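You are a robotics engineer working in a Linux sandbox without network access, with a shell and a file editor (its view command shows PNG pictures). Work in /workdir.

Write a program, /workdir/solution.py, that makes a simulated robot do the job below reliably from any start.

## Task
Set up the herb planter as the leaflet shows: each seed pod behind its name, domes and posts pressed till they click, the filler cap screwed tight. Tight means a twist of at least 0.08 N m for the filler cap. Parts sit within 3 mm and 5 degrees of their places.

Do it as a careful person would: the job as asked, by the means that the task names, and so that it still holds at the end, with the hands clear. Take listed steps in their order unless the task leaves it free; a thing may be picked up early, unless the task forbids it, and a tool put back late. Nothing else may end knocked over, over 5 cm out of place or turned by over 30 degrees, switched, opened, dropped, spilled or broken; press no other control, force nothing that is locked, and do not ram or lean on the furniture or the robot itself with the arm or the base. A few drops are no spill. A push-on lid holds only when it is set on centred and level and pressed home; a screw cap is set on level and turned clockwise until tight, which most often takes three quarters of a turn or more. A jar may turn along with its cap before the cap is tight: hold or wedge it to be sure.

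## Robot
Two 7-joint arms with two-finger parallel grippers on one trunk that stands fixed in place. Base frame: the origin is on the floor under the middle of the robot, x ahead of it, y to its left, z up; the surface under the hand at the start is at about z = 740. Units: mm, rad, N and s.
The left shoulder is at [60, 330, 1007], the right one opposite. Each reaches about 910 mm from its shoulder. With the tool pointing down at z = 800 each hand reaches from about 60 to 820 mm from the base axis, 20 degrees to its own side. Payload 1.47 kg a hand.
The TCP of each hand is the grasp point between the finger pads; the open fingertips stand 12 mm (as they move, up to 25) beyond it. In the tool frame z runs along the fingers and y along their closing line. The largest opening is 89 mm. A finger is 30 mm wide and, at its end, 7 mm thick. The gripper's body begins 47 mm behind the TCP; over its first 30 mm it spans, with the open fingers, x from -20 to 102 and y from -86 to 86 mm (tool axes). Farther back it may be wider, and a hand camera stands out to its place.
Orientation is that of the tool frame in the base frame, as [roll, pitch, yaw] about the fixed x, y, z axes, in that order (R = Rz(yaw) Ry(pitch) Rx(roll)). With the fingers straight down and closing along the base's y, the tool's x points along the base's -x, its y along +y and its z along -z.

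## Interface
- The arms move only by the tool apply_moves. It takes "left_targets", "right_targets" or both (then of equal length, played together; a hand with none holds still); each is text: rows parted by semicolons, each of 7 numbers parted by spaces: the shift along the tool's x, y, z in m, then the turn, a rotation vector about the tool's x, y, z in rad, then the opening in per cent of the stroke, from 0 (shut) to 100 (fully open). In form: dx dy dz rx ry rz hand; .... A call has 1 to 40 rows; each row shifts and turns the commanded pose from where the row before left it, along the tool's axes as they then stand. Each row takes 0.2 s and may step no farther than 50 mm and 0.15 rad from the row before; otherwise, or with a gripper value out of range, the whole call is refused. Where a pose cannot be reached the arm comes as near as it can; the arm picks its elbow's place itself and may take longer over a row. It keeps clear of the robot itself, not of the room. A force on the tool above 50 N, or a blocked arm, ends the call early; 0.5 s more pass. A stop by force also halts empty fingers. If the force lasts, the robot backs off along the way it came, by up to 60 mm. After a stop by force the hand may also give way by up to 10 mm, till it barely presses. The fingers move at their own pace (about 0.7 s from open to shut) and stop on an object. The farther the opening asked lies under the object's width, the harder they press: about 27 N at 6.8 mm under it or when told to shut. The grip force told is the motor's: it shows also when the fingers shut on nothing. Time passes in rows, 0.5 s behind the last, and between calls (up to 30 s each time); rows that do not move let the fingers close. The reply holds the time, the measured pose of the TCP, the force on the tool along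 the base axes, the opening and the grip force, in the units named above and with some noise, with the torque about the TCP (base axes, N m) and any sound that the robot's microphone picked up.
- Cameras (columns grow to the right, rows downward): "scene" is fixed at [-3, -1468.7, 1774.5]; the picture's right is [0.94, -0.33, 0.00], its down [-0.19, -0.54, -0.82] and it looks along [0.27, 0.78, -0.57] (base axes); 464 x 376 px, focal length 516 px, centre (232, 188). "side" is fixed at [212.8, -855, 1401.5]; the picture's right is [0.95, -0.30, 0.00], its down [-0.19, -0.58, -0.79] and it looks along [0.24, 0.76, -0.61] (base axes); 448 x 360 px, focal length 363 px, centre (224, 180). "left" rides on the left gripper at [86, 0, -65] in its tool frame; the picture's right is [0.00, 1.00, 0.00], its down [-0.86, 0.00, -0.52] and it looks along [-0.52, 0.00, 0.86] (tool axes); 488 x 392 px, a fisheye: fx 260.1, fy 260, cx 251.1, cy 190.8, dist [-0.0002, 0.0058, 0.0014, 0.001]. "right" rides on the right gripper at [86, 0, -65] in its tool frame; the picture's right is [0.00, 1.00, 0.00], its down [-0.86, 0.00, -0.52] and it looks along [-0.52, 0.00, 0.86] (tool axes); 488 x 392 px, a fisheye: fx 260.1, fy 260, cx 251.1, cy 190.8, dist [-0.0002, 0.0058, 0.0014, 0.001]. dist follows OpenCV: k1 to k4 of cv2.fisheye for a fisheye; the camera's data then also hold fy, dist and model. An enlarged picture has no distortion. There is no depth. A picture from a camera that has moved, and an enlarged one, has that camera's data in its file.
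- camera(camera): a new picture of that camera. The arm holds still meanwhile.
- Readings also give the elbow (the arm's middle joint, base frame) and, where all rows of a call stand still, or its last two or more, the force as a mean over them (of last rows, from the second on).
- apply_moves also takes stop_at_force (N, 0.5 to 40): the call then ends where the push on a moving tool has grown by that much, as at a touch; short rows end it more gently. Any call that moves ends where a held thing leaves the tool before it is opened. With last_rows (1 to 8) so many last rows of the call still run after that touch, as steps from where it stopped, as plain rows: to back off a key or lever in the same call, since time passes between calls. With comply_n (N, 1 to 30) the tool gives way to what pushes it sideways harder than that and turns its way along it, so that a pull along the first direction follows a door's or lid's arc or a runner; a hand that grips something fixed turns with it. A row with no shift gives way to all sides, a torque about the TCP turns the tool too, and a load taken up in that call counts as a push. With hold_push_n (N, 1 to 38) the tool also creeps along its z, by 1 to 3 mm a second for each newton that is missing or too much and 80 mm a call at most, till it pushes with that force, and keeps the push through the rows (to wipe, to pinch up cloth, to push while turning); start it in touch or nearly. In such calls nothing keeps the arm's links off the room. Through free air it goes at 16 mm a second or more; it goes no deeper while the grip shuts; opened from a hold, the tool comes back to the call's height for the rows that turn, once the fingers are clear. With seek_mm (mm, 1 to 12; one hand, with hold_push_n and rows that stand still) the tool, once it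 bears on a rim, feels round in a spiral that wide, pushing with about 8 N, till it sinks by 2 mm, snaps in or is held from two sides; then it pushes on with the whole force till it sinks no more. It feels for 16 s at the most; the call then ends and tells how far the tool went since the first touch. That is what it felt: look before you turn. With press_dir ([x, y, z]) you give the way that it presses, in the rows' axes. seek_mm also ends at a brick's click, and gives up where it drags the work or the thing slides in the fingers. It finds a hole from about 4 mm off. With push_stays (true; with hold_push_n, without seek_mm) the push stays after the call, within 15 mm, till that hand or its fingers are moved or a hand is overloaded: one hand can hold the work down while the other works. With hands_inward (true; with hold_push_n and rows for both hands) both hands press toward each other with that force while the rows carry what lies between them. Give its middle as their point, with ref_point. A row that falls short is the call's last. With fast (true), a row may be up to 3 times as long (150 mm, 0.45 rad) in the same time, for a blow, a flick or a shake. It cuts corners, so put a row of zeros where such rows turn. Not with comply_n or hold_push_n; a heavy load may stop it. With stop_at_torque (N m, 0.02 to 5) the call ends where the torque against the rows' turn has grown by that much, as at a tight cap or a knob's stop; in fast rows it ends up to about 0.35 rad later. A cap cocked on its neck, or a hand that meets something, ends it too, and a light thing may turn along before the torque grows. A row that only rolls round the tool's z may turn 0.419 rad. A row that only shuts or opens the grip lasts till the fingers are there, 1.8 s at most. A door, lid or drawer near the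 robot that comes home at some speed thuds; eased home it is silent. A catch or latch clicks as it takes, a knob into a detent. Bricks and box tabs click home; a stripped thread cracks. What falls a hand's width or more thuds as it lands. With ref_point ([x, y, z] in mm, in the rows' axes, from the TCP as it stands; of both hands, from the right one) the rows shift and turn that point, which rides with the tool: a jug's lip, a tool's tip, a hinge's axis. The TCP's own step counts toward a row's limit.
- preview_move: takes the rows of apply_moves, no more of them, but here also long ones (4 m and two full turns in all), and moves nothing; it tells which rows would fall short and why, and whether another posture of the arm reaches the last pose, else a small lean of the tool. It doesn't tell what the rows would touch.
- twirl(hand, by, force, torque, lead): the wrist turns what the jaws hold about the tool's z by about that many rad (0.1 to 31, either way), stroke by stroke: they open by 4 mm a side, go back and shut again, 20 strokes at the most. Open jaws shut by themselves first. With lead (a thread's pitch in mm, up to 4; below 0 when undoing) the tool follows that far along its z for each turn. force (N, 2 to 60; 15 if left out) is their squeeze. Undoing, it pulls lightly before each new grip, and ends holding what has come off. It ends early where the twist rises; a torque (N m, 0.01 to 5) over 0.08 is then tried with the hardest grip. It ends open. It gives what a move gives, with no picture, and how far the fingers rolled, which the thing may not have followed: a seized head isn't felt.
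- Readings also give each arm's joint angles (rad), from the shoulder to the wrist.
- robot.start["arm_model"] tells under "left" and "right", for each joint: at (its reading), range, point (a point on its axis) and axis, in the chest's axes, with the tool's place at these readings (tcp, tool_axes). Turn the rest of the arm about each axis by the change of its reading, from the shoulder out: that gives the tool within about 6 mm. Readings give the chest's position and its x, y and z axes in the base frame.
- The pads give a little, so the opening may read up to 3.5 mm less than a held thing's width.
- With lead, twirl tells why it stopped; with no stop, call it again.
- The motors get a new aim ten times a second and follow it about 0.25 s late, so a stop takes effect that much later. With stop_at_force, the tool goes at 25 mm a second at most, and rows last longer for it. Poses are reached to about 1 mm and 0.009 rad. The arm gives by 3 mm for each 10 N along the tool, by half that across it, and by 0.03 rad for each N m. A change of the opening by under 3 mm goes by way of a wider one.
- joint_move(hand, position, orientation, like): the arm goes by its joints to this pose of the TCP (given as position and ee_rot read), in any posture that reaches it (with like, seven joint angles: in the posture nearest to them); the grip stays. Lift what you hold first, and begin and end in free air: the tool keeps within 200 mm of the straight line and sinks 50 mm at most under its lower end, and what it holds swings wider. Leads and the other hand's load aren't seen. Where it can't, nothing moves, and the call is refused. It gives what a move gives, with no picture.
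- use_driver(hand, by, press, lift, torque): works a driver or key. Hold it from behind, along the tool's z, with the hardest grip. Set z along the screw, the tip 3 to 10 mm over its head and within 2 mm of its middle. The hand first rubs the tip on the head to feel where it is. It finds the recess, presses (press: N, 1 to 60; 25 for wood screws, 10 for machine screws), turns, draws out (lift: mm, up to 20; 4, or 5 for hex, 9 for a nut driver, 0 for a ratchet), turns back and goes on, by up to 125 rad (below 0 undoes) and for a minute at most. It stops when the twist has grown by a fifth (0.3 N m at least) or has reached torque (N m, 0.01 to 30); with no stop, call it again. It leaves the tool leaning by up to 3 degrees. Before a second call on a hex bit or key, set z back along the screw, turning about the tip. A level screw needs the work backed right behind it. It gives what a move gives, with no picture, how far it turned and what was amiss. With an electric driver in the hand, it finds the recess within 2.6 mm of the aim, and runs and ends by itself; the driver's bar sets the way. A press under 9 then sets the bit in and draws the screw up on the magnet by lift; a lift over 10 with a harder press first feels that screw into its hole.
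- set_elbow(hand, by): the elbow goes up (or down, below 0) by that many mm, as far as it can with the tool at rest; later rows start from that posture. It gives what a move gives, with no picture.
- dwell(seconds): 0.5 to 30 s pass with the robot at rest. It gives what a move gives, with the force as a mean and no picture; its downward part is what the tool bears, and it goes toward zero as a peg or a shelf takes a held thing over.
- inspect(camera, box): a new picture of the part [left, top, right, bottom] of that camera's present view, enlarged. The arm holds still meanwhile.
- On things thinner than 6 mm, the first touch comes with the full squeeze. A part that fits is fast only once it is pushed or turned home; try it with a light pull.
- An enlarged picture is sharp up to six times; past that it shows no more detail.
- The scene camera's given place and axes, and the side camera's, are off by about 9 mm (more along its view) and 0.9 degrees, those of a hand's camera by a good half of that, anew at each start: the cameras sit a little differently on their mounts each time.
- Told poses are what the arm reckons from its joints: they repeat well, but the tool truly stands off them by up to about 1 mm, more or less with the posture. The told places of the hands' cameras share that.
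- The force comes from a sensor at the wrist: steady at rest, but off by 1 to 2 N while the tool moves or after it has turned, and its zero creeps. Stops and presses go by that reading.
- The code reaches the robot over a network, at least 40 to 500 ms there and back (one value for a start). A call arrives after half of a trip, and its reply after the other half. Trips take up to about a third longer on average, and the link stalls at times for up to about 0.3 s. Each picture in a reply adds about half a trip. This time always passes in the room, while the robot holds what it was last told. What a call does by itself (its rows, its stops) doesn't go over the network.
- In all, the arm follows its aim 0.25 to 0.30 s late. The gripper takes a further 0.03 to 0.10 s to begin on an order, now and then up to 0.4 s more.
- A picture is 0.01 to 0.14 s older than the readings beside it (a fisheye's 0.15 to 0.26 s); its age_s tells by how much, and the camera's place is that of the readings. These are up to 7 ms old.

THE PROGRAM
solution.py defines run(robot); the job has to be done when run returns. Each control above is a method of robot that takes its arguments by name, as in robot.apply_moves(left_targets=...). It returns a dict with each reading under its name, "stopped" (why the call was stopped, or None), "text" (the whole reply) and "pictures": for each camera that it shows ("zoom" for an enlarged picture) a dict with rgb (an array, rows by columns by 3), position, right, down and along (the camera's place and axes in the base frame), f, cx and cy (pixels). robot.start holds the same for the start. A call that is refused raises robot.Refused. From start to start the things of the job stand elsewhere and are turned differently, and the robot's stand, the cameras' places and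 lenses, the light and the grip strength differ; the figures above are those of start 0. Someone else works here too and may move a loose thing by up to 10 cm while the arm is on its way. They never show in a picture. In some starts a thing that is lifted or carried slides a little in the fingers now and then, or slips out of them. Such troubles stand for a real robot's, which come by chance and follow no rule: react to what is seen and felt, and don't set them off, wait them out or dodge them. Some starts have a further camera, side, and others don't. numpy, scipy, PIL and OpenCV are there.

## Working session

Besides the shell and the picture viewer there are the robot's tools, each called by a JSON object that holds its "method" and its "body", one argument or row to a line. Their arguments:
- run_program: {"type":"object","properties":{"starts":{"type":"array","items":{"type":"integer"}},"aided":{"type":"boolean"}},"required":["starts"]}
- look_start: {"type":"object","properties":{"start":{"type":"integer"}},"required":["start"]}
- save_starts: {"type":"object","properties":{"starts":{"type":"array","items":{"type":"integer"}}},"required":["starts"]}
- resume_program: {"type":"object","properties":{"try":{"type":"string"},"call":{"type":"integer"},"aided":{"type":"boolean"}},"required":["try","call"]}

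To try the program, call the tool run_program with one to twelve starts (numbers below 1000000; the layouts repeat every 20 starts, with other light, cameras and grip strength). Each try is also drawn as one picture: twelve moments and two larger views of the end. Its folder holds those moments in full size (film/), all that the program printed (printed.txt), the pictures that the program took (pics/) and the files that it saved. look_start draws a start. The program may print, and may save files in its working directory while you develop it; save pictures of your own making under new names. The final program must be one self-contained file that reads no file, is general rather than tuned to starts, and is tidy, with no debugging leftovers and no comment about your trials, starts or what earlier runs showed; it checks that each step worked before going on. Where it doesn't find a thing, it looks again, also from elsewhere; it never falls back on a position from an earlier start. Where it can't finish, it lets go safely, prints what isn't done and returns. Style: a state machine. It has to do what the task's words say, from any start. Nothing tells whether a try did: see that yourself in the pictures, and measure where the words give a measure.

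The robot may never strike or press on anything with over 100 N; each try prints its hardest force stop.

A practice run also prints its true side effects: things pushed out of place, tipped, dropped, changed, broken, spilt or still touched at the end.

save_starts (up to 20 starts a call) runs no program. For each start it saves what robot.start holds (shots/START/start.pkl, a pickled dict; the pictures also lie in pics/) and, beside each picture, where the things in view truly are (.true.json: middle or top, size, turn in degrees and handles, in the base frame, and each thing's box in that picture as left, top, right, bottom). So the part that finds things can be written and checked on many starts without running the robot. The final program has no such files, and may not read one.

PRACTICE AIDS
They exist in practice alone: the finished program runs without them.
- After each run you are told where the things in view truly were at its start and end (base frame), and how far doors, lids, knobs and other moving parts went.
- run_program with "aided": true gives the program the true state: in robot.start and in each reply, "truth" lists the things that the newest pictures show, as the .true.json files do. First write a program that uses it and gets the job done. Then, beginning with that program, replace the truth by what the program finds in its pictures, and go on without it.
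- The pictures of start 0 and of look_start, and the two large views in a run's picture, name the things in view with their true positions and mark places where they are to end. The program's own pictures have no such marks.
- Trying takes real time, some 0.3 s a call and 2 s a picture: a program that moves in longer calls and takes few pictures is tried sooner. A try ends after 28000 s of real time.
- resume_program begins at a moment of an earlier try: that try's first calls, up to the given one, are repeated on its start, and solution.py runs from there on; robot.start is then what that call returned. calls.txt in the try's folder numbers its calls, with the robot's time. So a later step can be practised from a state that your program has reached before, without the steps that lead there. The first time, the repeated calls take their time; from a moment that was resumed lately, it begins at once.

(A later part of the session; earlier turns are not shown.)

{"method": "run_program", "body": {
  "starts": [0,4,14,18,9,5]
}}

```text
start 0: the program ran to its end; ended at 76 s after 33 calls; force stops 0; side effects: none; picture: runs/007_start0/film.png
truly, at the start (base frame, mm): planter tank middle [476.0, -35.0, 775.0], turned -81.0 degrees; planting deck middle [340.0, -79.0, 748.0], turned -89.0 degrees; net pot middle [347.0, 351.0, 767.0], turned -176.0 degrees; basil seed pod middle [646.0, -313.0, 772.0], turned -74.0 degrees; net pot middle [473.0, 366.0, 767.0], turned -14.0 degrees; sage seed pod middle [559.0, -279.0, 772.0], turned -101.0 degrees; net pot middle [392.0, 207.0, 767.0], turned 179.0 degrees; thyme seed pod middle [580.0, -422.0, 772.0], turned -99.0 degrees; net pot middle [739.0, 267.0, 767.0], turned 35.0 degrees; mint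 seed pod middle [518.0, -364.0, 772.0], turned -112.0 degrees; net pot middle [468.0, 228.0, 767.0], turned -25.0 degrees; chives seed pod middle [538.0, -468.0, 772.0], turned -92.0 degrees; lamp bar middle [616.0, -44.0, 750.0], turned -84.0 degrees; grow dome middle [341.0, -300.0, 755.0], turned -100.0 degrees; grow dome middle [337.0, -383.0, 755.0], turned -96.0 degrees; grow dome middle [482.0, -527.0, 755.0], turned -74.0 degrees
truly, at the end (base frame, mm): planter tank middle [476.0, -35.0, 775.0], turned -81.0 degrees; planting deck middle [340.0, -79.0, 748.0], turned -89.0 degrees; net pot middle [347.0, 351.0, 767.0], turned -176.0 degrees; basil seed pod middle [646.0, -313.0, 772.0], turned -74.0 degrees; net pot middle [473.0, 366.0, 767.0], turned -14.0 degrees; sage seed pod middle [559.0, -279.0, 772.0], turned -101.0 degrees; net pot middle [392.0, 207.0, 767.0], turned 179.0 degrees; thyme seed pod middle [580.0, -422.0, 772.0], turned -99.0 degrees; net pot middle [739.0, 267.0, 767.0], turned 35.0 degrees; mint seed pod middle [518.0, -364.0, 772.0], turned -112.0 degrees; net pot middle [468.0, 228.0, 767.0], turned -25.0 degrees; chives seed pod middle [538.0, -468.0, 772.0], turned -92.0 degrees; lamp bar middle [616.0, -44.0, 750.0], turned -84.0 degrees; grow dome middle [341.0, -300.0, 755.0], turned -100.0 degrees; grow dome middle [337.0, -383.0, 755.0], turned -96.0 degrees; grow dome middle [482.0, -527.0, 755.0], turned -74.0 degrees
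left None [ 0.8  0.3 -0.2] [-0.003 -0.004 -0.002] 443 -1.73 -1.37 [-42.9, 399.9, 1277.1]
right None [-0.3  0.1 -0. ] [-0.002  0.     0.001] 515 2.17 2.17 [99.1, -299.0, 1301.0]
[(np.float64(0.9807599939051129), array([477.37989019, -36.90717952, 740.97338117])), (np.float64(0.24902531614108964), array([561.35544893, -21.64121207, 740.56226069]))]
right None [0.4 0.  0.1] [ 0.002 -0.001 -0.001] 420 2.07 2.04 [63.9, -338.1, 1305.1]
right None [-0.4 -0.1 -0. ] [ 0.001  0.002 -0.001] 447 1.37 1.36 [89.0, -327.0, 1303.2]
right None [ 0.4  0.5 -0.1] [-0.003 -0.001 -0.001] 407 -0.7 -0.69 [50.8, -327.1, 1305.0]
right None [-0.4 -0.2  0.1] [-0.001 -0.008 -0.001] 492 -2.12 -2.13 [118.0, -300.0, 1297.2]
cal 0.9904306220095693 [ 88.44   0.25 -63.26] [0.0025 0.0008 0.0071] [474.86 -35.78 739.95] 8.917099381412946
right None [-0.  -0.4 -1.4] [-0.006  0.003 -0.005] 419 0.11 0.04 [61.9, -349.0, 1304.1]
right None [-0.1 -0.3 -0.4] [ 0.004 -0.002  0.004] 427 2.04 1.75 [-2.0, -422.1, 1283.2]
right None [ 0.   0.  -1.4] [-0.008 -0.002  0.001] 514 2.1 2.17 [140.0, -256.1, 1284.0]
right None [-0.3 -0.8 -1.9] [-0.    -0.003  0.001] 443 1.73 1.31 [-52.1, -420.0, 1268.2]
left None [ 0.2 -0.6 -1.5] [ 0.004 -0.001  0.001] 450 -1.91 -1.9 [86.1, 304.1, 1302.1]
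left None [0.2 0.7 0.2] [ 0.001 -0.002 -0.001] 453 -1.21 -1.22 [97.0, 313.1, 1302.0]
left None [ 0.1 -0.   0. ] [-0.003 -0.002 -0.   ] 433 0.88 0.9 [76.9, 315.0, 1304.1]
left None [-0.7  0.3 -0.4] [-0.004 -0.001  0.001] 510 2.26 2.26 [128.0, 277.1, 1292.1]
cal 0.964824120603015 [ 90.25  -2.74 -67.81] [ 0.0001 -0.0046 -0.002 ] [474.41 -35.3  739.18] 8.839496161830937
left None [ 0.4  0.3 -0.1] [ 0.002 -0.001  0.003] 419 0.1 0.18 [65.9, 350.1, 1304.2]
left None [0.3 0.5 0.1] [ 0.006 -0.005 -0.   ] 405 -1.87 -1.42 [0.1, 480.0, 1257.0]
left None [-0.6 -0.1 -1.6] [0.004 0.006 0.001] 550 -2.0 -2.22 [137.0, 186.9, 1255.9]
left None [ 0.9 -0.1  0. ] [-0.001 -0.    -0.001] 443 -1.73 -1.1 [-65.1, 488.0, 1226.1]
real time 74 cpu 4 calls 34

start 4: the program ran to its end; ended at 81 s after 33 calls; force stops 0; side effects: none; picture: runs/007_start4/film.png
truly, at the start (base frame, mm): planter tank middle [519.0, -118.0, 775.0], turned -95.0 degrees; planting deck middle [391.0, -77.0, 748.0], turned -86.0 degrees; net pot middle [322.0, 257.0, 767.0], turned 101.0 degrees; basil seed pod middle [715.0, -368.0, 772.0], turned 81.0 degrees; net pot middle [421.0, 237.0, 767.0], turned -50.0 degrees; sage seed pod middle [598.0, -350.0, 772.0], turned -86.0 degrees; net pot middle [445.0, 126.0, 767.0], turned 0.0 degrees; thyme seed pod middle [661.0, -438.0, 772.0], turned 40.0 degrees; net pot middle [538.0, 157.0, 767.0], turned -167.0 degrees; mint seed pod middle [584.0, -421.0, 772.0], turned -91.0 degrees; net pot middle [782.0, 257.0, 767.0], turned 154.0 degrees; chives seed pod middle [664.0, -493.0, 772.0], turned -54.0 degrees; lamp bar middle [641.0, -105.0, 750.0], turned -89.0 degrees; grow dome middle [388.0, -369.0, 755.0], turned -96.0 degrees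; grow dome middle [447.0, -436.0, 755.0], turned -93.0 degrees; grow dome middle [380.0, -531.0, 755.0], turned -62.0 degrees
truly, at the end (base frame, mm): planter tank middle [519.0, -118.0, 775.0], turned -95.0 degrees; planting deck middle [391.0, -77.0, 748.0], turned -86.0 degrees; net pot middle [322.0, 257.0, 767.0], turned 101.0 degrees; basil seed pod middle [715.0, -368.0, 772.0], turned 81.0 degrees; net pot middle [421.0, 237.0, 767.0], turned -50.0 degrees; sage seed pod middle [598.0, -350.0, 772.0], turned -86.0 degrees; net pot middle [445.0, 126.0, 767.0], turned 0.0 degrees; thyme seed pod middle [661.0, -438.0, 772.0], turned 40.0 degrees; net pot middle [538.0, 157.0, 767.0], turned -167.0 degrees; mint seed pod middle [584.0, -421.0, 772.0], turned -91.0 degrees; net pot middle [782.0, 257.0, 767.0], turned 154.0 degrees; chives seed pod middle [664.0, -493.0, 772.0], turned -54.0 degrees; lamp bar middle [641.0, -105.0, 750.0], turned -89.0 degrees; grow dome middle [388.0, -369.0, 755.0], turned -96.0 degrees; grow dome middle [447.0, -436.0, 755.0], turned -93.0 degrees; grow dome middle [380.0, -531.0, 755.0], turned -62.0 degrees
left None [-0.6 -0.3  0.6] [-0.002  0.     0.001] 443 -1.73 -1.52 [-18.1, 354.0, 1293.2]
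right None [ 0.   0.3 -0.5] [0.001 0.002 0.007] 515 2.17 2.17 [98.9, -300.0, 1301.1]
[(np.float64(0.9250287842293471), array([ 516.86569355, -118.79560763,  752.07967942])), (np.float64(0.328776528126248), array([ 584.03810523, -118.87570522,  740.26266029]))]
right None [-1.7 -0.2  0.7] [-0.004 -0.    -0.008] 405 2.27 2.16 [48.9, -373.0, 1301.0]
right None [ 0.6 -0.3  0. ] [-0.001 -0.005  0.002] 461 1.54 1.52 [94.0, -336.0, 1303.0]
right None [-0.1 -0.2  0.1] [ 0.002 -0.004 -0.001] 398 -0.45 -0.5 [39.9, -345.9, 1304.0]
right None [ 0.5  0.  -0.3] [0.006 0.001 0.   ] 488 -1.94 -1.94 [111.8, -311.9, 1300.0]
cal 0.715 [ 84.75  -0.44 -56.55] [-0.004   0.0067 -0.0157] [ 516.83 -118.86  745.35] -3.1829699579843838
right None [-0.   0.5  1. ] [ 0.001 -0.005 -0.001] 433 0.35 0.29 [70.9, -351.2, 1304.0]
right None [0.1 0.1 0.6] [-0.003  0.001  0.004] 462 2.2 2.03 [35.0, -394.0, 1296.8]
right None [ 0.4 -0.9 -0.5] [-0.002  0.001 -0.001] 481 2.25 2.27 [120.1, -297.0, 1297.0]
right None [-0.4 -0.3  0.6] [ 0.     0.    -0.001] 443 1.73 1.37 [-43.0, -398.9, 1277.1]
left None [-0.4 -0.1 -0.5] [ 0.001 -0.001 -0.002] 539 -1.9 -1.85 [154.1, 239.2, 1273.9]
left None [ 0.2  0.6 -0.5] [-0.003 -0.     0.002] 532 -1.11 -1.09 [166.9, 264.9, 1277.0]
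left None [-0.3 -0.2  0.1] [ 0.001  0.002 -0.002] 519 0.92 0.92 [139.0, 248.0, 1281.9]
left None [ 0.3 -0.1  0.1] [ 0.003 -0.001  0.001] 596 2.29 2.23 [185.0, 196.1, 1241.0]
cal 0.6824644549763034 [ 84.92   0.69 -57.12] [-0.0042 -0.0183  0.0394] [ 515.31 -116.85  744.37] -6.9478737003755775
left None [-0.6 -0.2 -0.4] [0.002 0.001 0.003] 431 0.34 0.41 [78.9, 341.0, 1304.0]
left None [-0.1  0.6  0.6] [-0.003  0.001  0.002] 392 -1.67 -1.23 [20.0, 484.0, 1258.0]
left None [-1.3 -0.1 -1.9] [ 0.002 -0.007  0.001] 600 -1.91 -2.17 [161.2, 139.1, 1211.9]
left None [1.9 0.5 2.1] [-0.006  0.004 -0.   ] 443 -1.73 -1.04 [-64.0, 511.1, 1208.1]
real time 75 cpu 5 calls 34

start 14: the program ran to its end; ended at 68 s after 33 calls; force stops 0; side effects: none; picture: runs/007_start14/film.png
truly, at the start (base frame, mm): planter tank middle [586.0, 14.0, 775.0], turned -90.0 degrees; planting deck middle [468.0, 13.0, 748.0], turned -96.0 degrees; net pot middle [444.0, 293.0, 767.0], turned 134.0 degrees; basil seed pod middle [581.0, -328.0, 772.0], turned -108.0 degrees; net pot middle [450.0, 426.0, 767.0], turned -100.0 degrees; sage seed pod middle [689.0, -271.0, 772.0], turned -109.0 degrees; net pot middle [636.0, 267.0, 767.0], turned -80.0 degrees; thyme seed pod middle [759.0, -353.0, 772.0], turned -94.0 degrees; net pot middle [548.0, 357.0, 767.0], turned 121.0 degrees; mint seed pod middle [705.0, -333.0, 772.0], turned -81.0 degrees; net pot middle [772.0, 360.0, 767.0], turned 130.0 degrees; chives seed pod middle [670.0, -401.0, 772.0], turned -125.0 degrees; lamp bar middle [713.0, -1.0, 750.0], turned -95.0 degrees; grow dome middle [490.0, -190.0, 755.0], turned -88.0 degrees; grow dome middle [443.0, -255.0, 755.0], turned 88.0 degrees; grow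 dome middle [436.0, -466.0, 755.0], turned 13.0 degrees
truly, at the end (base frame, mm): planter tank middle [586.0, 14.0, 775.0], turned -90.0 degrees; planting deck middle [468.0, 13.0, 748.0], turned -96.0 degrees; net pot middle [444.0, 293.0, 767.0], turned 134.0 degrees; basil seed pod middle [581.0, -328.0, 772.0], turned -108.0 degrees; net pot middle [450.0, 426.0, 767.0], turned -100.0 degrees; sage seed pod middle [689.0, -271.0, 772.0], turned -109.0 degrees; net pot middle [636.0, 267.0, 767.0], turned -80.0 degrees; thyme seed pod middle [759.0, -353.0, 772.0], turned -94.0 degrees; net pot middle [548.0, 357.0, 767.0], turned 121.0 degrees; mint seed pod middle [705.0, -333.0, 772.0], turned -81.0 degrees; net pot middle [772.0, 360.0, 767.0], turned 130.0 degrees; chives seed pod middle [670.0, -401.0, 772.0], turned -125.0 degrees; lamp bar middle [713.0, -1.0, 750.0], turned -95.0 degrees; grow dome middle [490.0, -190.0, 755.0], turned -88.0 degrees; grow dome middle [443.0, -255.0, 755.0], turned 88.0 degrees; grow dome middle [436.0, -466.0, 755.0], turned 13.0 degrees
left None [-0.3  0.5 -0.2] [-0.001 -0.005  0.001] 443 -1.73 -1.49 [-24.0, 365.2, 1290.0]
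right None [-0.1  0.1 -0.2] [0.002 0.001 0.   ] 515 2.16 2.17 [96.9, -298.9, 1301.0]
[(np.float64(0.9200947482329408), array([585.40567921,  23.76799203, 748.61877192])), (np.float64(0.27875351594841996), array([648.79925901,  26.58593216, 740.47043454]))]
right None [-0.6 -0.3 -0.1] [-0.004  0.    -0.005] 521 2.1 2.08 [147.9, -267.1, 1283.9]
right None [ 0.8  0.6 -0. ] [-0.005 -0.001  0.004] 549 1.29 1.3 [189.9, -277.0, 1269.0]
right None [-0.2  0.6 -0.6] [ 0.004 -0.003 -0.005] 511 -0.68 -0.68 [145.1, -268.0, 1284.9]
right None [ 0.2 -0.5  0.2] [-0.004  0.002  0.003] 595 -2.1 -2.0 [203.0, -218.1, 1243.1]
cal 0.8173076923076923 [ 85.72  -1.56 -58.17] [-0.0099 -0.0164  0.013 ] [586.54  13.95 744.48] -0.5871555524593347
right None [-0.2  0.1  0.1] [0.001 0.004 0.001] 419 -0.04 -0.16 [64.0, -360.1, 1302.8]
right None [-0.  -0.6 -0.5] [ 0.004 -0.001  0.001] 412 1.92 1.38 [-1.9, -503.0, 1241.1]
right None [ 0.3  1.3 -0.4] [-0.003 -0.005  0.001] 539 2.03 2.32 [124.1, -178.9, 1256.1]
right None [-2.  -0.2 -1.6] [ 0.002 -0.002  0.001] 443 1.73 1.07 [-69.2, -500.0, 1213.8]
left None [-0.1  0.3 -2. ] [0.006 0.003 0.001] 498 -2.16 -2.16 [129.0, 278.0, 1291.9]
left None [ 0.4  0.2 -0.6] [ 0.004 -0.005 -0.002] 538 -1.36 -1.42 [176.9, 274.9, 1275.2]
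left None [-0.6  0.1  0.9] [-0.005 -0.002 -0.   ] 495 0.62 0.59 [133.0, 277.0, 1291.0]
left None [ 0.2 -0.8 -0.6] [0.001 0.003 0.003] 580 2.05 1.92 [190.8, 221.8, 1252.1]
cal 0.9585492227979274 [ 96.84  -1.22 -73.18] [-0.0048  0.0018 -0.0106] [586.03  14.81 739.7 ] 0.28013740381183566
left None [-0.1  1.2 -0.3] [0.001 0.005 0.006] 421 -0.04 0.14 [64.0, 378.0, 1300.9]
left None [ 0.1  0.9 -0.4] [-0.002 -0.    -0.008] 419 -1.98 -1.31 [2.9, 538.9, 1210.9]
left None [-0.1 -0.1 -1.6] [ 0.004 -0.002 -0.001] 522 -2.07 -1.73 [227.1, 352.2, 1252.8]
left None [-1.1 -0.4 -0.7] [-0.004  0.     0.001] 443 -1.73 -1.05 [-67.9, 506.1, 1209.9]
real time 68 cpu 5 calls 34

start 18: the program ran to its end; ended at 70 s after 33 calls; force stops 0; side effects: none; picture: runs/007_start18/film.png
truly, at the start (base frame, mm): planter tank middle [558.0, -44.0, 775.0], turned -86.0 degrees; planting deck middle [440.0, -60.0, 748.0], turned -90.0 degrees; net pot middle [502.0, 293.0, 767.0], turned 20.0 degrees; basil seed pod middle [737.0, -331.0, 772.0], turned -124.0 degrees; net pot middle [473.0, 391.0, 767.0], turned 93.0 degrees; sage seed pod middle [636.0, -266.0, 772.0], turned -71.0 degrees; net pot middle [634.0, 354.0, 767.0], turned -4.0 degrees; thyme seed pod middle [694.0, -391.0, 772.0], turned -95.0 degrees; net pot middle [541.0, 214.0, 767.0], turned 55.0 degrees; mint seed pod middle [665.0, -329.0, 772.0], turned -93.0 degrees; net pot middle [717.0, 338.0, 767.0], turned -83.0 degrees; chives seed pod middle [645.0, -444.0, 772.0], turned -58.0 degrees; lamp bar middle [687.0, -40.0, 750.0], turned -89.0 degrees; grow dome middle [467.0, -274.0, 755.0], turned -85.0 degrees; grow dome middle [447.0, -371.0, 755.0], turned -111.0 degrees; grow dome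 middle [451.0, -492.0, 755.0], turned -128.0 degrees
truly, at the end (base frame, mm): planter tank middle [558.0, -44.0, 775.0], turned -86.0 degrees; planting deck middle [440.0, -60.0, 748.0], turned -90.0 degrees; net pot middle [502.0, 293.0, 767.0], turned 20.0 degrees; basil seed pod middle [737.0, -331.0, 772.0], turned -124.0 degrees; net pot middle [473.0, 391.0, 767.0], turned 93.0 degrees; sage seed pod middle [636.0, -266.0, 772.0], turned -71.0 degrees; net pot middle [634.0, 354.0, 767.0], turned -4.0 degrees; thyme seed pod middle [694.0, -391.0, 772.0], turned -95.0 degrees; net pot middle [541.0, 214.0, 767.0], turned 55.0 degrees; mint seed pod middle [665.0, -329.0, 772.0], turned -93.0 degrees; net pot middle [717.0, 338.0, 767.0], turned -83.0 degrees; chives seed pod middle [645.0, -444.0, 772.0], turned -58.0 degrees; lamp bar middle [687.0, -40.0, 750.0], turned -89.0 degrees; grow dome middle [467.0, -274.0, 755.0], turned -85.0 degrees; grow dome middle [447.0, -371.0, 755.0], turned -111.0 degrees; grow dome middle [451.0, -492.0, 755.0], turned -128.0 degrees
left None [-0.4  0.4  0.1] [ 0.001 -0.004 -0.002] 443 -1.73 -1.44 [-31.9, 376.9, 1285.9]
right None [-0.1  0.5 -0.1] [ 0.002  0.002 -0.002] 514 2.16 2.16 [96.9, -299.9, 1300.9]
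[(np.float64(0.8711600792394144), array([558.48534542, -35.21009265, 737.71320496])), (np.float64(0.2955670597591731), array([617.38116618, -33.41142736, 738.12946723]))]
right None [ 0.5 -0.2 -0. ] [ 0.    -0.005  0.001] 468 2.17 2.17 [106.9, -297.0, 1299.0]
right None [-0.2  0.3  0.9] [-0.001  0.003  0.001] 509 1.4 1.44 [152.0, -291.1, 1286.9]
right None [ 0.1 -0.5 -1. ] [ 0.001 -0.001  0.   ] 461 -0.61 -0.62 [112.2, -300.9, 1298.8]
right None [-0.4  0.3 -0.2] [0.003 0.004 0.002] 548 -2.05 -1.98 [170.1, -255.0, 1273.1]
cal 0.9569377990430622 [ 85.34  -3.13 -67.13] [-0.0022 -0.0087  0.0004] [557.18 -43.78 741.17] 3.993684423130916
right None [-0.6  0.1  0.9] [ 0.006 -0.001 -0.001] 421 0.13 -0.02 [61.1, -365.7, 1302.1]
right None [-0.  -0.3  0.3] [ 0.001 -0.008  0.006] 430 2.05 1.51 [-5.9, -501.9, 1241.0]
right None [ 0.9 -0.7 -1.8] [-0.005  0.001 -0.004] 510 2.12 2.37 [113.0, -208.0, 1273.1]
right None [ 0.4 -0.8  0.3] [0.002 0.001 0.001] 443 1.73 1.89 [69.8, -264.0, 1297.0]
left None [ 1.8  0.4 -1.8] [ 0.002 -0.001  0.001] 505 -2.03 -2.04 [130.1, 262.0, 1287.9]
left None [-0.2  0.7  0.2] [ 0.003 -0.002  0.002] 524 -1.25 -1.31 [159.2, 265.9, 1279.9]
left None [ 0.3 -0.6 -0.3] [ 0.001 -0.003 -0.002] 496 0.77 0.73 [127.9, 264.0, 1289.0]
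left None [-0.   0.   0.5] [-0.001 -0.006  0.005] 577 2.16 2.03 [176.9, 206.1, 1251.0]
cal 0.9896373056994818 [ 87.74   0.15 -61.13] [0.0044 0.0001 0.0065] [557.34 -43.54 740.13] 3.810676870586431
left None [-0.   0.3 -0.7] [ 0.001  0.    -0.002] 421 0.13 0.31 [72.2, 373.9, 1300.9]
left None [-0.1 -0.5 -0.2] [-0.001 -0.004  0.005] 402 -1.85 -1.13 [22.1, 550.9, 1203.0]
left None [-1.1 -0.4 -0. ] [ 0.003  0.007 -0.003] 553 -1.99 -1.63 [259.0, 319.1, 1228.9]
left None [ 0.5  0.7 -2.4] [ 0.004 -0.002  0.003] 443 -1.73 -1.01 [-63.9, 521.0, 1199.1]
real time 69 cpu 5 calls 34

start 9: the program ran to its end; ended at 79 s after 33 calls; force stops 0; side effects: none; picture: runs/007_start9/film.png
truly, at the start (base frame, mm): planter tank middle [432.0, -59.0, 775.0], turned -88.0 degrees; planting deck middle [281.0, -103.0, 748.0], turned -96.0 degrees; net pot middle [281.0, 224.0, 767.0], turned -63.0 degrees; basil seed pod middle [554.0, -303.0, 772.0], turned 173.0 degrees; net pot middle [299.0, 136.0, 767.0], turned -83.0 degrees; sage seed pod middle [509.0, -298.0, 772.0], turned -99.0 degrees; net pot middle [367.0, 218.0, 767.0], turned -104.0 degrees; thyme seed pod middle [570.0, -416.0, 772.0], turned -52.0 degrees; net pot middle [334.0, 378.0, 767.0], turned -52.0 degrees; mint seed pod middle [569.0, -361.0, 772.0], turned -30.0 degrees; net pot middle [614.0, 230.0, 767.0], turned 21.0 degrees; chives seed pod middle [513.0, -380.0, 772.0], turned -95.0 degrees; lamp bar middle [545.0, -79.0, 750.0], turned -92.0 degrees; grow dome middle [268.0, -306.0, 755.0], turned -81.0 degrees; grow dome middle [301.0, -382.0, 755.0], turned -84.0 degrees; grow dome middle [278.0, -468.0, 755.0], turned -69.0 degrees
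truly, at the end (base frame, mm): planter tank middle [432.0, -59.0, 775.0], turned -88.0 degrees; planting deck middle [281.0, -103.0, 748.0], turned -96.0 degrees; net pot middle [281.0, 224.0, 767.0], turned -63.0 degrees; basil seed pod middle [554.0, -303.0, 772.0], turned 173.0 degrees; net pot middle [299.0, 136.0, 767.0], turned -83.0 degrees; sage seed pod middle [509.0, -298.0, 772.0], turned -99.0 degrees; net pot middle [367.0, 218.0, 767.0], turned -104.0 degrees; thyme seed pod middle [570.0, -416.0, 772.0], turned -52.0 degrees; net pot middle [334.0, 378.0, 767.0], turned -52.0 degrees; mint seed pod middle [569.0, -361.0, 772.0], turned -30.0 degrees; net pot middle [614.0, 230.0, 767.0], turned 21.0 degrees; chives seed pod middle [513.0, -380.0, 772.0], turned -95.0 degrees; lamp bar middle [545.0, -79.0, 750.0], turned -92.0 degrees; grow dome middle [268.0, -306.0, 755.0], turned -81.0 degrees; grow dome middle [301.0, -382.0, 755.0], turned -84.0 degrees; grow dome middle [278.0, -468.0, 755.0], turned -69.0 degrees
left None [-0.8  0.   0.5] [ 0.002 -0.002  0.003] 443 -1.73 -1.16 [-65.1, 467.9, 1239.0]
right None [-0.3 -0.4  0.1] [0.    0.001 0.001] 514 2.16 2.17 [97.1, -298.9, 1300.9]
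[(np.float64(0.6953238956058463), array([438.03077638, -53.85551811, 739.35551625])), (np.float64(0.15576675743632348), array([500.04575817, -55.07054659, 739.09576414]))]
right None [-0.2  0.1 -0.4] [ 0.001 -0.004 -0.004] 381 2.02 2.09 [8.0, -346.0, 1300.1]
right None [0.3 0.5 1. ] [0.003 0.003 0.002] 406 1.36 1.39 [40.0, -334.2, 1303.9]
right None [-0.2 -0.2 -0.6] [-0.    -0.003  0.002] 368 -0.72 -0.46 [-26.8, -292.9, 1289.0]
right None [0.3 0.4 0.1] [ 0.007  0.002 -0.001] 450 -2.13 -1.96 [48.0, -268.9, 1298.1]
cal 0.9569377990430622 [ 87.97  -2.11 -56.73] [-0.003   0.0003 -0.0015] [431.43 -58.82 742.66] 2.1579927326903428
right None [0.2 0.1 0.2] [ 0.003 -0.004  0.002] 423 0.18 0.24 [67.1, -318.0, 1303.9]
right None [ 0.3 -0.4  0.8] [-0.003 -0.002 -0.001] 436 2.08 2.07 [36.9, -331.0, 1304.0]
right None [-0.4  0.3 -0.1] [ 0.001  0.001 -0.003] 504 2.14 2.09 [147.0, -295.9, 1289.8]
right None [ 1.1 -1.   0.7] [-0.002  0.006  0.002] 443 1.73 1.64 [10.0, -320.9, 1299.9]
left None [-0.5 -0.2 -1.5] [0.003 0.003 0.001] 445 -1.82 -1.78 [84.8, 314.2, 1303.1]
left None [ 0.4 -0.1 -0.7] [ 0.001 -0.004  0.001] 435 -1.12 -1.06 [90.0, 338.8, 1303.0]
left None [ 0.2 -0.1  0.6] [-0.006  0.003 -0.005] 429 0.98 1.01 [75.1, 322.0, 1304.0]
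left None [ 0.1  0.8 -0.3] [ 0.002  0.005 -0.003] 502 2.33 2.32 [112.1, 279.9, 1296.1]
cal 0.8461538461538461 [ 86.24  -2.52 -57.14] [-0.0197 -0.0059  0.0021] [431.73 -57.7  741.24] 1.8532848383461837
left None [-1.1  0.1  0.9] [-0.005  0.     0.008] 422 0.17 0.33 [70.9, 362.0, 1303.1]
left None [ 0.2  0.5 -0.4] [ 0.001  0.004 -0.006] 399 -1.81 -1.19 [17.1, 531.2, 1222.2]
left None [-0.9  0.   1.4] [-0.005 -0.002  0.002] 561 -1.97 -1.64 [256.0, 305.8, 1230.1]
left None [1.  0.4 0.6] [-0.001  0.002  0.001] 443 -1.73 -1.03 [-63.9, 513.0, 1206.9]
real time 76 cpu 5 calls 34

start 5: the program ran to its end; ended at 84 s after 34 calls; force stops 0; side effects: none; picture: runs/007_start5/film.png
truly, at the start (base frame, mm): planter tank middle [559.0, -65.0, 775.0], turned -89.0 degrees; planting deck middle [434.0, -91.0, 748.0], turned -89.0 degrees; net pot middle [444.0, 187.0, 767.0], turned 139.0 degrees; basil seed pod middle [771.0, -319.0, 772.0], turned -72.0 degrees; net pot middle [471.0, 265.0, 767.0], turned -85.0 degrees; sage seed pod middle [683.0, -305.0, 772.0], turned -100.0 degrees; net pot middle [803.0, 299.0, 767.0], turned -39.0 degrees; thyme seed pod middle [800.0, -370.0, 772.0], turned -152.0 degrees; net pot middle [552.0, 264.0, 767.0], turned -179.0 degrees; mint seed pod middle [730.0, -367.0, 772.0], turned 2.0 degrees; net pot middle [561.0, 189.0, 767.0], turned -104.0 degrees; chives seed pod middle [656.0, -355.0, 772.0], turned -71.0 degrees; lamp bar middle [714.0, -79.0, 750.0], turned -95.0 degrees; grow dome middle [451.0, -316.0, 755.0], turned -92.0 degrees; grow dome middle [460.0, -383.0, 755.0], turned -90.0 degrees; grow dome middle [440.0, -464.0, 755.0], turned 42.0 degrees
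truly, at the end (base frame, mm): planter tank middle [559.0, -65.0, 775.0], turned -89.0 degrees; planting deck middle [434.0, -91.0, 748.0], turned -89.0 degrees; net pot middle [444.0, 187.0, 767.0], turned 139.0 degrees; basil seed pod middle [771.0, -319.0, 772.0], turned -72.0 degrees; net pot middle [471.0, 265.0, 767.0], turned -85.0 degrees; sage seed pod middle [683.0, -305.0, 772.0], turned -100.0 degrees; net pot middle [803.0, 299.0, 767.0], turned -39.0 degrees; thyme seed pod middle [800.0, -370.0, 772.0], turned -152.0 degrees; net pot middle [552.0, 264.0, 767.0], turned -179.0 degrees; mint seed pod middle [730.0, -367.0, 772.0], turned 2.0 degrees; net pot middle [561.0, 189.0, 767.0], turned -104.0 degrees; chives seed pod middle [656.0, -355.0, 772.0], turned -71.0 degrees; lamp bar middle [714.0, -79.0, 750.0], turned -95.0 degrees; grow dome middle [451.0, -316.0, 755.0], turned -92.0 degrees; grow dome middle [460.0, -383.0, 755.0], turned -90.0 degrees; grow dome middle [440.0, -464.0, 755.0], turned 42.0 degrees
left None [-0.4  0.1  0.4] [ 0.    -0.002 -0.002] 443 -1.73 -1.39 [-39.9, 392.8, 1280.0]
right None [-0.5 -0.1 -0. ] [ 0.002 -0.    -0.001] 514 2.17 2.17 [97.2, -300.0, 1300.8]
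[(np.float64(0.9194283082669232), array([562.21245651, -54.96198409, 738.22005157])), (np.float64(0.21640764891493075), array([640.83236137, -55.78887844, 738.68937229]))]
right None [-0.   0.1 -0.6] [-0.003 -0.004  0.004] 459 2.2 2.21 [101.0, -304.1, 1301.0]
right None [ 0.  -0.5  0.9] [ 0.003  0.001 -0.004] 505 1.44 1.46 [149.0, -301.0, 1289.2]
right None [ 0.2 -0.2 -0.5] [-0.004 -0.003  0.   ] 453 -0.57 -0.57 [106.2, -308.0, 1300.1]
right None [-0.1  1.3  0.4] [ 0.007 -0.003  0.003] 542 -2.01 -1.99 [172.0, -270.1, 1276.0]
cal 0.98 [ 84.91  -4.37 -67.43] [ 0.0029 -0.0105  0.004 ] [559.83 -64.78 740.8 ] 1.1835471611888746
right None [-0.6 -0.8  0.2] [-0.    -0.01  -0.001] 423 0.19 0.1 [61.0, -356.8, 1303.1]
right None [0.2 0.1 0.8] [-0.    -0.001 -0.002] 437 2.1 1.74 [0.0, -444.1, 1276.0]
right None [-0.3  0.5 -1.2] [-0.001 -0.005  0.001] 501 2.15 2.24 [128.1, -262.1, 1289.1]
right None [-0.3 -0.5  1.1] [0.004 0.003 0.001] 443 1.73 1.24 [-59.2, -440.0, 1256.9]
left None [ 1.8 -0.  -2. ] [0.007 0.001 0.003] 523 -2.01 -2.03 [140.1, 242.0, 1279.9]
left None [-0.3  0.4  0.3] [ 0.    -0.004 -0.002] 538 -1.22 -1.29 [168.0, 251.9, 1273.1]
left None [ 0.2 -0.2  0.3] [ 0.001 -0.003  0.001] 510 0.79 0.69 [128.0, 238.9, 1281.9]
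left None [-0.2  0.1 -0.5] [-0.005 -0.002 -0.003] 590 2.18 1.96 [177.2, 176.1, 1233.1]
cal 0.9894736842105263 [ 89.76   3.94 -67.87] [0.0018 0.007  0.0083] [559.24 -64.77 740.29] 1.230713813699052
left None [-0.1  0.6 -0.8] [-0.002 -0.     0.001] 423 0.19 0.44 [80.0, 390.8, 1297.9]
left None [ 0.2 -0.3 -0. ] [-0.008 -0.004  0.002] 399 -1.8 -0.96 [51.0, 579.1, 1170.0]
left None [-1.7 -1.4 -0.6] [ 0.005 -0.    -0.005] 567 -1.96 -1.57 [280.2, 306.1, 1207.1]
left None [-0.1  1.  -2.7] [ 0.003 -0.002  0.001] 443 -1.73 -0.94 [-58.1, 546.0, 1174.0]
real time 78 cpu 5 calls 35
```

```bash
cd /workdir; ls; ls dev dev/src; cat dev/src/a_shapes.py
```

```text
dev
pics
runs
shots
solution.py
start0
dev:
base.py
col.py
dR.pkl
geo0.py
grip.py
hook.py
main.py
off.py
prof2.py
sheet.py
sheet_left0.png
sheet_left1.png
sheet_right0.png
sheet_right1.png
sheet_scene0.png
sheet_scene1.png
src
st.py
t1.py
tankfit.py
tankfit2.py
tankfit3.py
tools.py
v.png
v2.png
x_tank.pkl

dev/src:
a_shapes.py
b_vision.py
c_arm.py
"""Sets up the herb planter in the leaflet's order: filler cap, deck, net pots, seed pods, domes, posts, lamp bar.

The hand cameras are calibrated on the tank and on the fingers. Parts are found by their colour and measured by
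fitting their outlines. A state machine takes each part through find, pick, carry, seat and check.
Units are mm, rad and N; poses are 4 x 4 matrices.
"""
import itertools
import math
from dataclasses import dataclass, field

import cv2
import numpy as np
from scipy.optimize import least_squares, linear_sum_assignment
from scipy.spatial import ConvexHull
from scipy.spatial.transform import Rotation

X, Y, Z = np.eye(3)
HANDS = ("right", "left")


class Trouble(Exception):
    """A step did not go as it should."""


# ---------------------------------------------------------------- poses

def frame(position=(0, 0, 0), turn=(0, 0, 0)):
    pose = np.eye(4)
    pose[:3, :3] = Rotation.from_rotvec(turn).as_matrix()
    pose[:3, 3] = position
    return pose


def inverse(pose):
    return np.linalg.inv(pose)


def place(pose, points):
    return np.asarray(points, float) @ pose[:3, :3].T + pose[:3, 3]


def shifted(pose, shift):
    return frame(shift) @ pose


def unit(vectors):
    return vectors / (np.linalg.norm(vectors, axis=-1, keepdims=True) + 1e-12)


def wrap(angle):
    return (angle + math.pi) % math.tau - math.pi


def heading(pose):
    return math.atan2(pose[1, 0], pose[0, 0])


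def tilt(pose):
    return math.acos(np.clip(pose[2, 2], -1, 1))


def turn_between(first, second):
    """The rotation vector, in the first pose's axes, that leads to the second."""
    return Rotation.from_matrix(first[:3, :3].T @ second[:3, :3]).as_rotvec()


# ---------------------------------------------------------------- shapes

# A colour is its red, green and blue relative to the table's, then the least and most light that falls on it.
COLOURS = {
    "white": (2.16, 1.93, 2.14, 0.72, 1.2),
    "paper": (1.80, 1.60, 1.78, 0.65, 1.3),
    "slate": (0.87, 0.82, 0.95, 0.55, 1.25),
    "black": (0.37, 0.34, 0.39, 0.1, 1.45),
    "peat": (0.42, 0.33, 0.35, 0.2, 1.4),
    "finger": (0.42, 0.38, 0.42, 0.1, 1.3),
    "wood": (1.58, 1.20, 1.02, 0.5, 1.25),
    "metal": (1.10, 1.00, 1.10, 0.6, 2.4),
    "clear": (1.65, 1.66, 1.90, 0.9, 1.1),
    "teal": (0.66, 1.25, 1.48, 0.5, 1.25),
    "basil": (0.90, 1.37, 0.90, 0.55, 1.25),
    "sage": (1.15, 0.74, 1.49, 0.55, 1.25),
    "thyme": (1.95, 1.50, 0.62, 0.55, 1.25),
    "mint": (0.70, 1.03, 1.80, 0.55, 1.25),
    "chives": (1.80, 0.64, 0.68, 0.55, 1.25),
}
HERBS = ("basil", "sage", "thyme", "mint", "chives")


class Piece:
    """A convex solid of one colour."""

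    def __init__(self, points, colour):
        hull = ConvexHull(points)
        self.colour = colour
        self.points = hull.points[hull.vertices]
        self.middle = self.points.mean(0)
        self.radius = np.linalg.norm(self.points - self.middle, axis=1).max()
        self.planes = np.unique(hull.equations.round(6), axis=0)
        face, corner = np.nonzero(hull.neighbors > np.arange(len(hull.neighbors))[:, None])
        self.sides = hull.equations[np.stack([face, hull.neighbors[face, corner]])]
        self.ends = hull.points[[hull.simplices[face, (corner + k) % 3] for k in (1, 2)]]

    def outline(self, eye, grain):
        """Points of the silhouette, about an angle `grain` apart, with their tangents and outward directions."""
        facing = self.sides[..., :3] @ eye + self.sides[..., 3] > 0
        first, second = self.ends[:, facing[0] != facing[1]]
        span = np.linalg.norm(unit(first - eye) - unit(second - eye), axis=1)
        marks = np.concatenate([[0], np.cumsum(span)])
        along = np.arange(grain / 2, marks[-1], grain)
        edge = np.searchsorted(marks, along) - 1
        share = ((along - marks[edge]) / span[edge])[:, None]
        points = first[edge] + share * (second - first)[edge]
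        tangents = unit(second - first)[edge]
        outward = unit(np.cross(tangents, points - eye))
        return points, tangents, outward * np.sign(((points - self.middle) * outward).sum(1))[:, None]

    def entry(self, eye, points):
        """Where the ray to each point enters the solid, as a share of the way to it; infinite where it misses."""
        rays = points - eye
        result = np.full(len(points), np.inf)
        near = np.linalg.norm(np.cross(unit(rays), self.middle - eye), axis=1) < self.radius
        slope = rays[near] @ self.planes[:, :3].T + 1e-12
        share = -(self.planes[:, :3] @ eye + self.planes[:, 3]) / slope
        enter = np.where(slope < 0, share, -np.inf).max(1)
        leave = np.where(slope > 0, share, np.inf).min(1)
        result[near] = np.where((enter < leave) & (leave > 0), enter, np.inf)
        return result


def block(xs, ys, zs, colour, bevel=0.0):
    corners = np.array(list(itertools.product(xs, ys, zs)), float)
    inward = -bevel * np.sign(corners - corners.mean(0))
    return Piece(np.vstack([corners + inward * (1 - axis) for axis in np.eye(3)]), colour)


def ring(radius, middle, count=40):
    angles = np.arange(count) * math.tau / count
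    return np.stack([np.cos(angles), np.sin(angles), 0 * angles], 1) * radius + middle


def lathe(profile, colour, at=(0, 0)):
    """A round solid from (height, radius) pairs."""
    return Piece(np.vstack([ring(radius, (*at, height)) for height, radius in profile]), colour)


@dataclass(eq=False)
class Shape:
    """Solids, and holes (radius, middle) in their upper faces. The origin is the middle of the underside."""
    pieces: list
    holes: list = field(default_factory=list)

    def __post_init__(self):
        self.points = np.vstack([piece.points for piece in self.pieces])
        self.low, self.high = self.points.min(0), self.points.max(0)
        self.height = self.high[2]

    def edges(self, eye, grain):
        """The edges seen from `eye`: points, tangents, outward directions and the colours just inside."""
        found = []
        for piece in self.pieces:
            points, tangents, outward = piece.outline(eye, grain)
            seen = np.ones(len(points), bool)
            for other in self.pieces:
                if other is not piece:
                    limit = np.inf if other.colour == piece.colour else 1
                    seen &= other.entry(eye, points + 0.6 * outward) >= limit
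            found.append((points[seen], tangents[seen], outward[seen], [piece.colour] * seen.sum()))
        for radius, middle in self.holes:
            count = int(math.tau * radius / (grain * np.linalg.norm(eye - middle))) + 8
            points = ring(radius, middle, count)
            outward = unit(middle - points)
            seen = ((outward * unit(eye - points)).sum(1) < 0.2) & (eye[2] > middle[2])
            found.append((points[seen], np.cross(Z, outward)[seen], outward[seen],
                          [self.pieces[0].colour] * seen.sum()))
        return [np.concatenate([part[k] for part in found]) for k in range(4)]


# The tank's x runs from its name tags to its back, its y to the left.
TANK_TOP = 60.0
TROUGH_X = -20.66
NECK = (34.3, -115.0)
NECK_TOP = 70.9
POST_YS = (-172.0, 172.0)
SLOT_YS = (120.0, 60.0, 0.0, -60.0, -120.0)
TAG_HEIGHT = 40.0
STAND_YS = (-28.0, 28.0)
POST_SHOULDER = 164.0

TANK = Shape([block((-55, 14), (-186, 186), (0, TANK_TOP), "white", 0.2),
              block((13, 55), (-186, 186), (0, TANK_TOP), "white", 0.9),
              lathe([(TANK_TOP - 1, 12.2), (NECK_TOP - 1, 12.2), (NECK_TOP, 11.2)], "white", NECK)],
             [(8.15, (TROUGH_X, y, TANK_TOP)) for y in POST_YS] + [(8.55, (*NECK, NECK_TOP))])
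DECK = Shape([block((-29, 29), (-154, 154), (0, 16), "slate")], [(17.3, (0, y, 16)) for y in SLOT_YS])
BAR = Shape([block((-24, 24), (-186, 186), (13, 20), "wood", 1.0), block((-24, 24), (-186, 186), (0, 13), "metal")])
STAND = Shape([block((-20, 20), (-52, 52), (0, 30), "wood", 0.5)])
POST = Shape([lathe([(0, 6.5), (2, 8), (POST_SHOULDER, 8)], "metal"),
              lathe([(POST_SHOULDER, 5.6), (175.5, 5.6), (178, 4.0)], "metal")])
CAP = Shape([lathe([(0, 16.6), (14, 16.6)], "teal")])
POT = Shape([lathe([(0, 11.3), (1.5, 12.5), (42, 16.3)], "black"), lathe([(42, 23.5), (45, 23.5)], "black"),
             lathe([(45, 19.5), (52, 19.5), (53.5, 18)], "black")])
PODS = {herb: Shape([lathe([(47, 13.35), (62, 13.35), (63, 12.4)], herb),
                     lathe([(0, 8.6), (2, 9.7), (42, 13.2), (47, 13.2)], "peat")]) for herb in HERBS}
DOME = Shape([lathe([(0, 23.4), (27, 23.4), (29.8, 22.2), (31, 19.5)], "clear")])
LEAFLET_SIZE = (170.0, 165.0, 285.0)
LEAFLET = Shape([Piece([(x + dx, y, z) for x, z in ((0, 0), (LEAFLET_SIZE[1], LEAFLET_SIZE[2])) for dx in (0, 2)
                        for y in (-LEAFLET_SIZE[0], LEAFLET_SIZE[0])], "paper")])


@dataclass(eq=False)
class Thing:
    name: str
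    shape: Shape
    pose: np.ndarray

    @property
    def position(self):
        return self.pose[:3, 3]


def fingertip(width):
    """How far the fingertips stand beyond the TCP: they swing on links."""
    return math.sqrt(55 ** 2 - (width / 2 - 8.5) ** 2) - 29.75


def gripper_boxes(width):
    """The hand as boxes (x, y and z ranges) in the tool frame."""
    half, tip = width / 2, fingertip(width)
    knuckle = 52 + 0.77 * half
    boxes = [((-26, 26), (-52, 52), (-85, -47)), ((-57, 40), (-52, 52), (-150, -83)),
             ((72, 108), (-16, 16), (-95, -54)), ((35, 80), (-8, 8), (-128, -88))]
    for side in (-1, 1):
        boxes += [((-16, 16), (side * half, side * (half + 7.5)), (tip - 16, tip)),
                  ((-16, 16), (side * half, side * (half + 12.5)), (tip - 42, tip - 16)),
                  ((-19, 19), (side * (half - 3), side * (half + 24)), (tip - 58, tip - 38)),
                  ((-10, 10), (side * 45, side * knuckle), (-90, tip - 58))]
    return boxes


def finger_edges(width):
    """Points on the fingers' straight edges as the hand's camera sees them, in the form of Shape.edges."""
    half, tip = width / 2, fingertip(width)
    found = []
    for side in (-1, 1):
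        for first, second, outward in (((-14.7, half, tip - 7), (-14.7, half, tip - 34), -X),
                                       ((-10, half, tip - 1.6), (10, half, tip - 1.6), Z),
                                       ((16, half + 7, tip - 4), (16, half + 7, tip - 13), Y),
                                       ((16, half + 11.5, tip - 19), (16, half + 11.5, tip - 34), Y)):
            points = np.linspace(first, second, 14) * (1, side, 1)
            found.append((points, np.tile(unit(points[-1] - points[0]), (14, 1)),
                          np.tile(outward * (1, side, 1), (14, 1)), ["finger"] * 14))
    return [np.concatenate([part[k] for part in found]) for k in range(4)]
```

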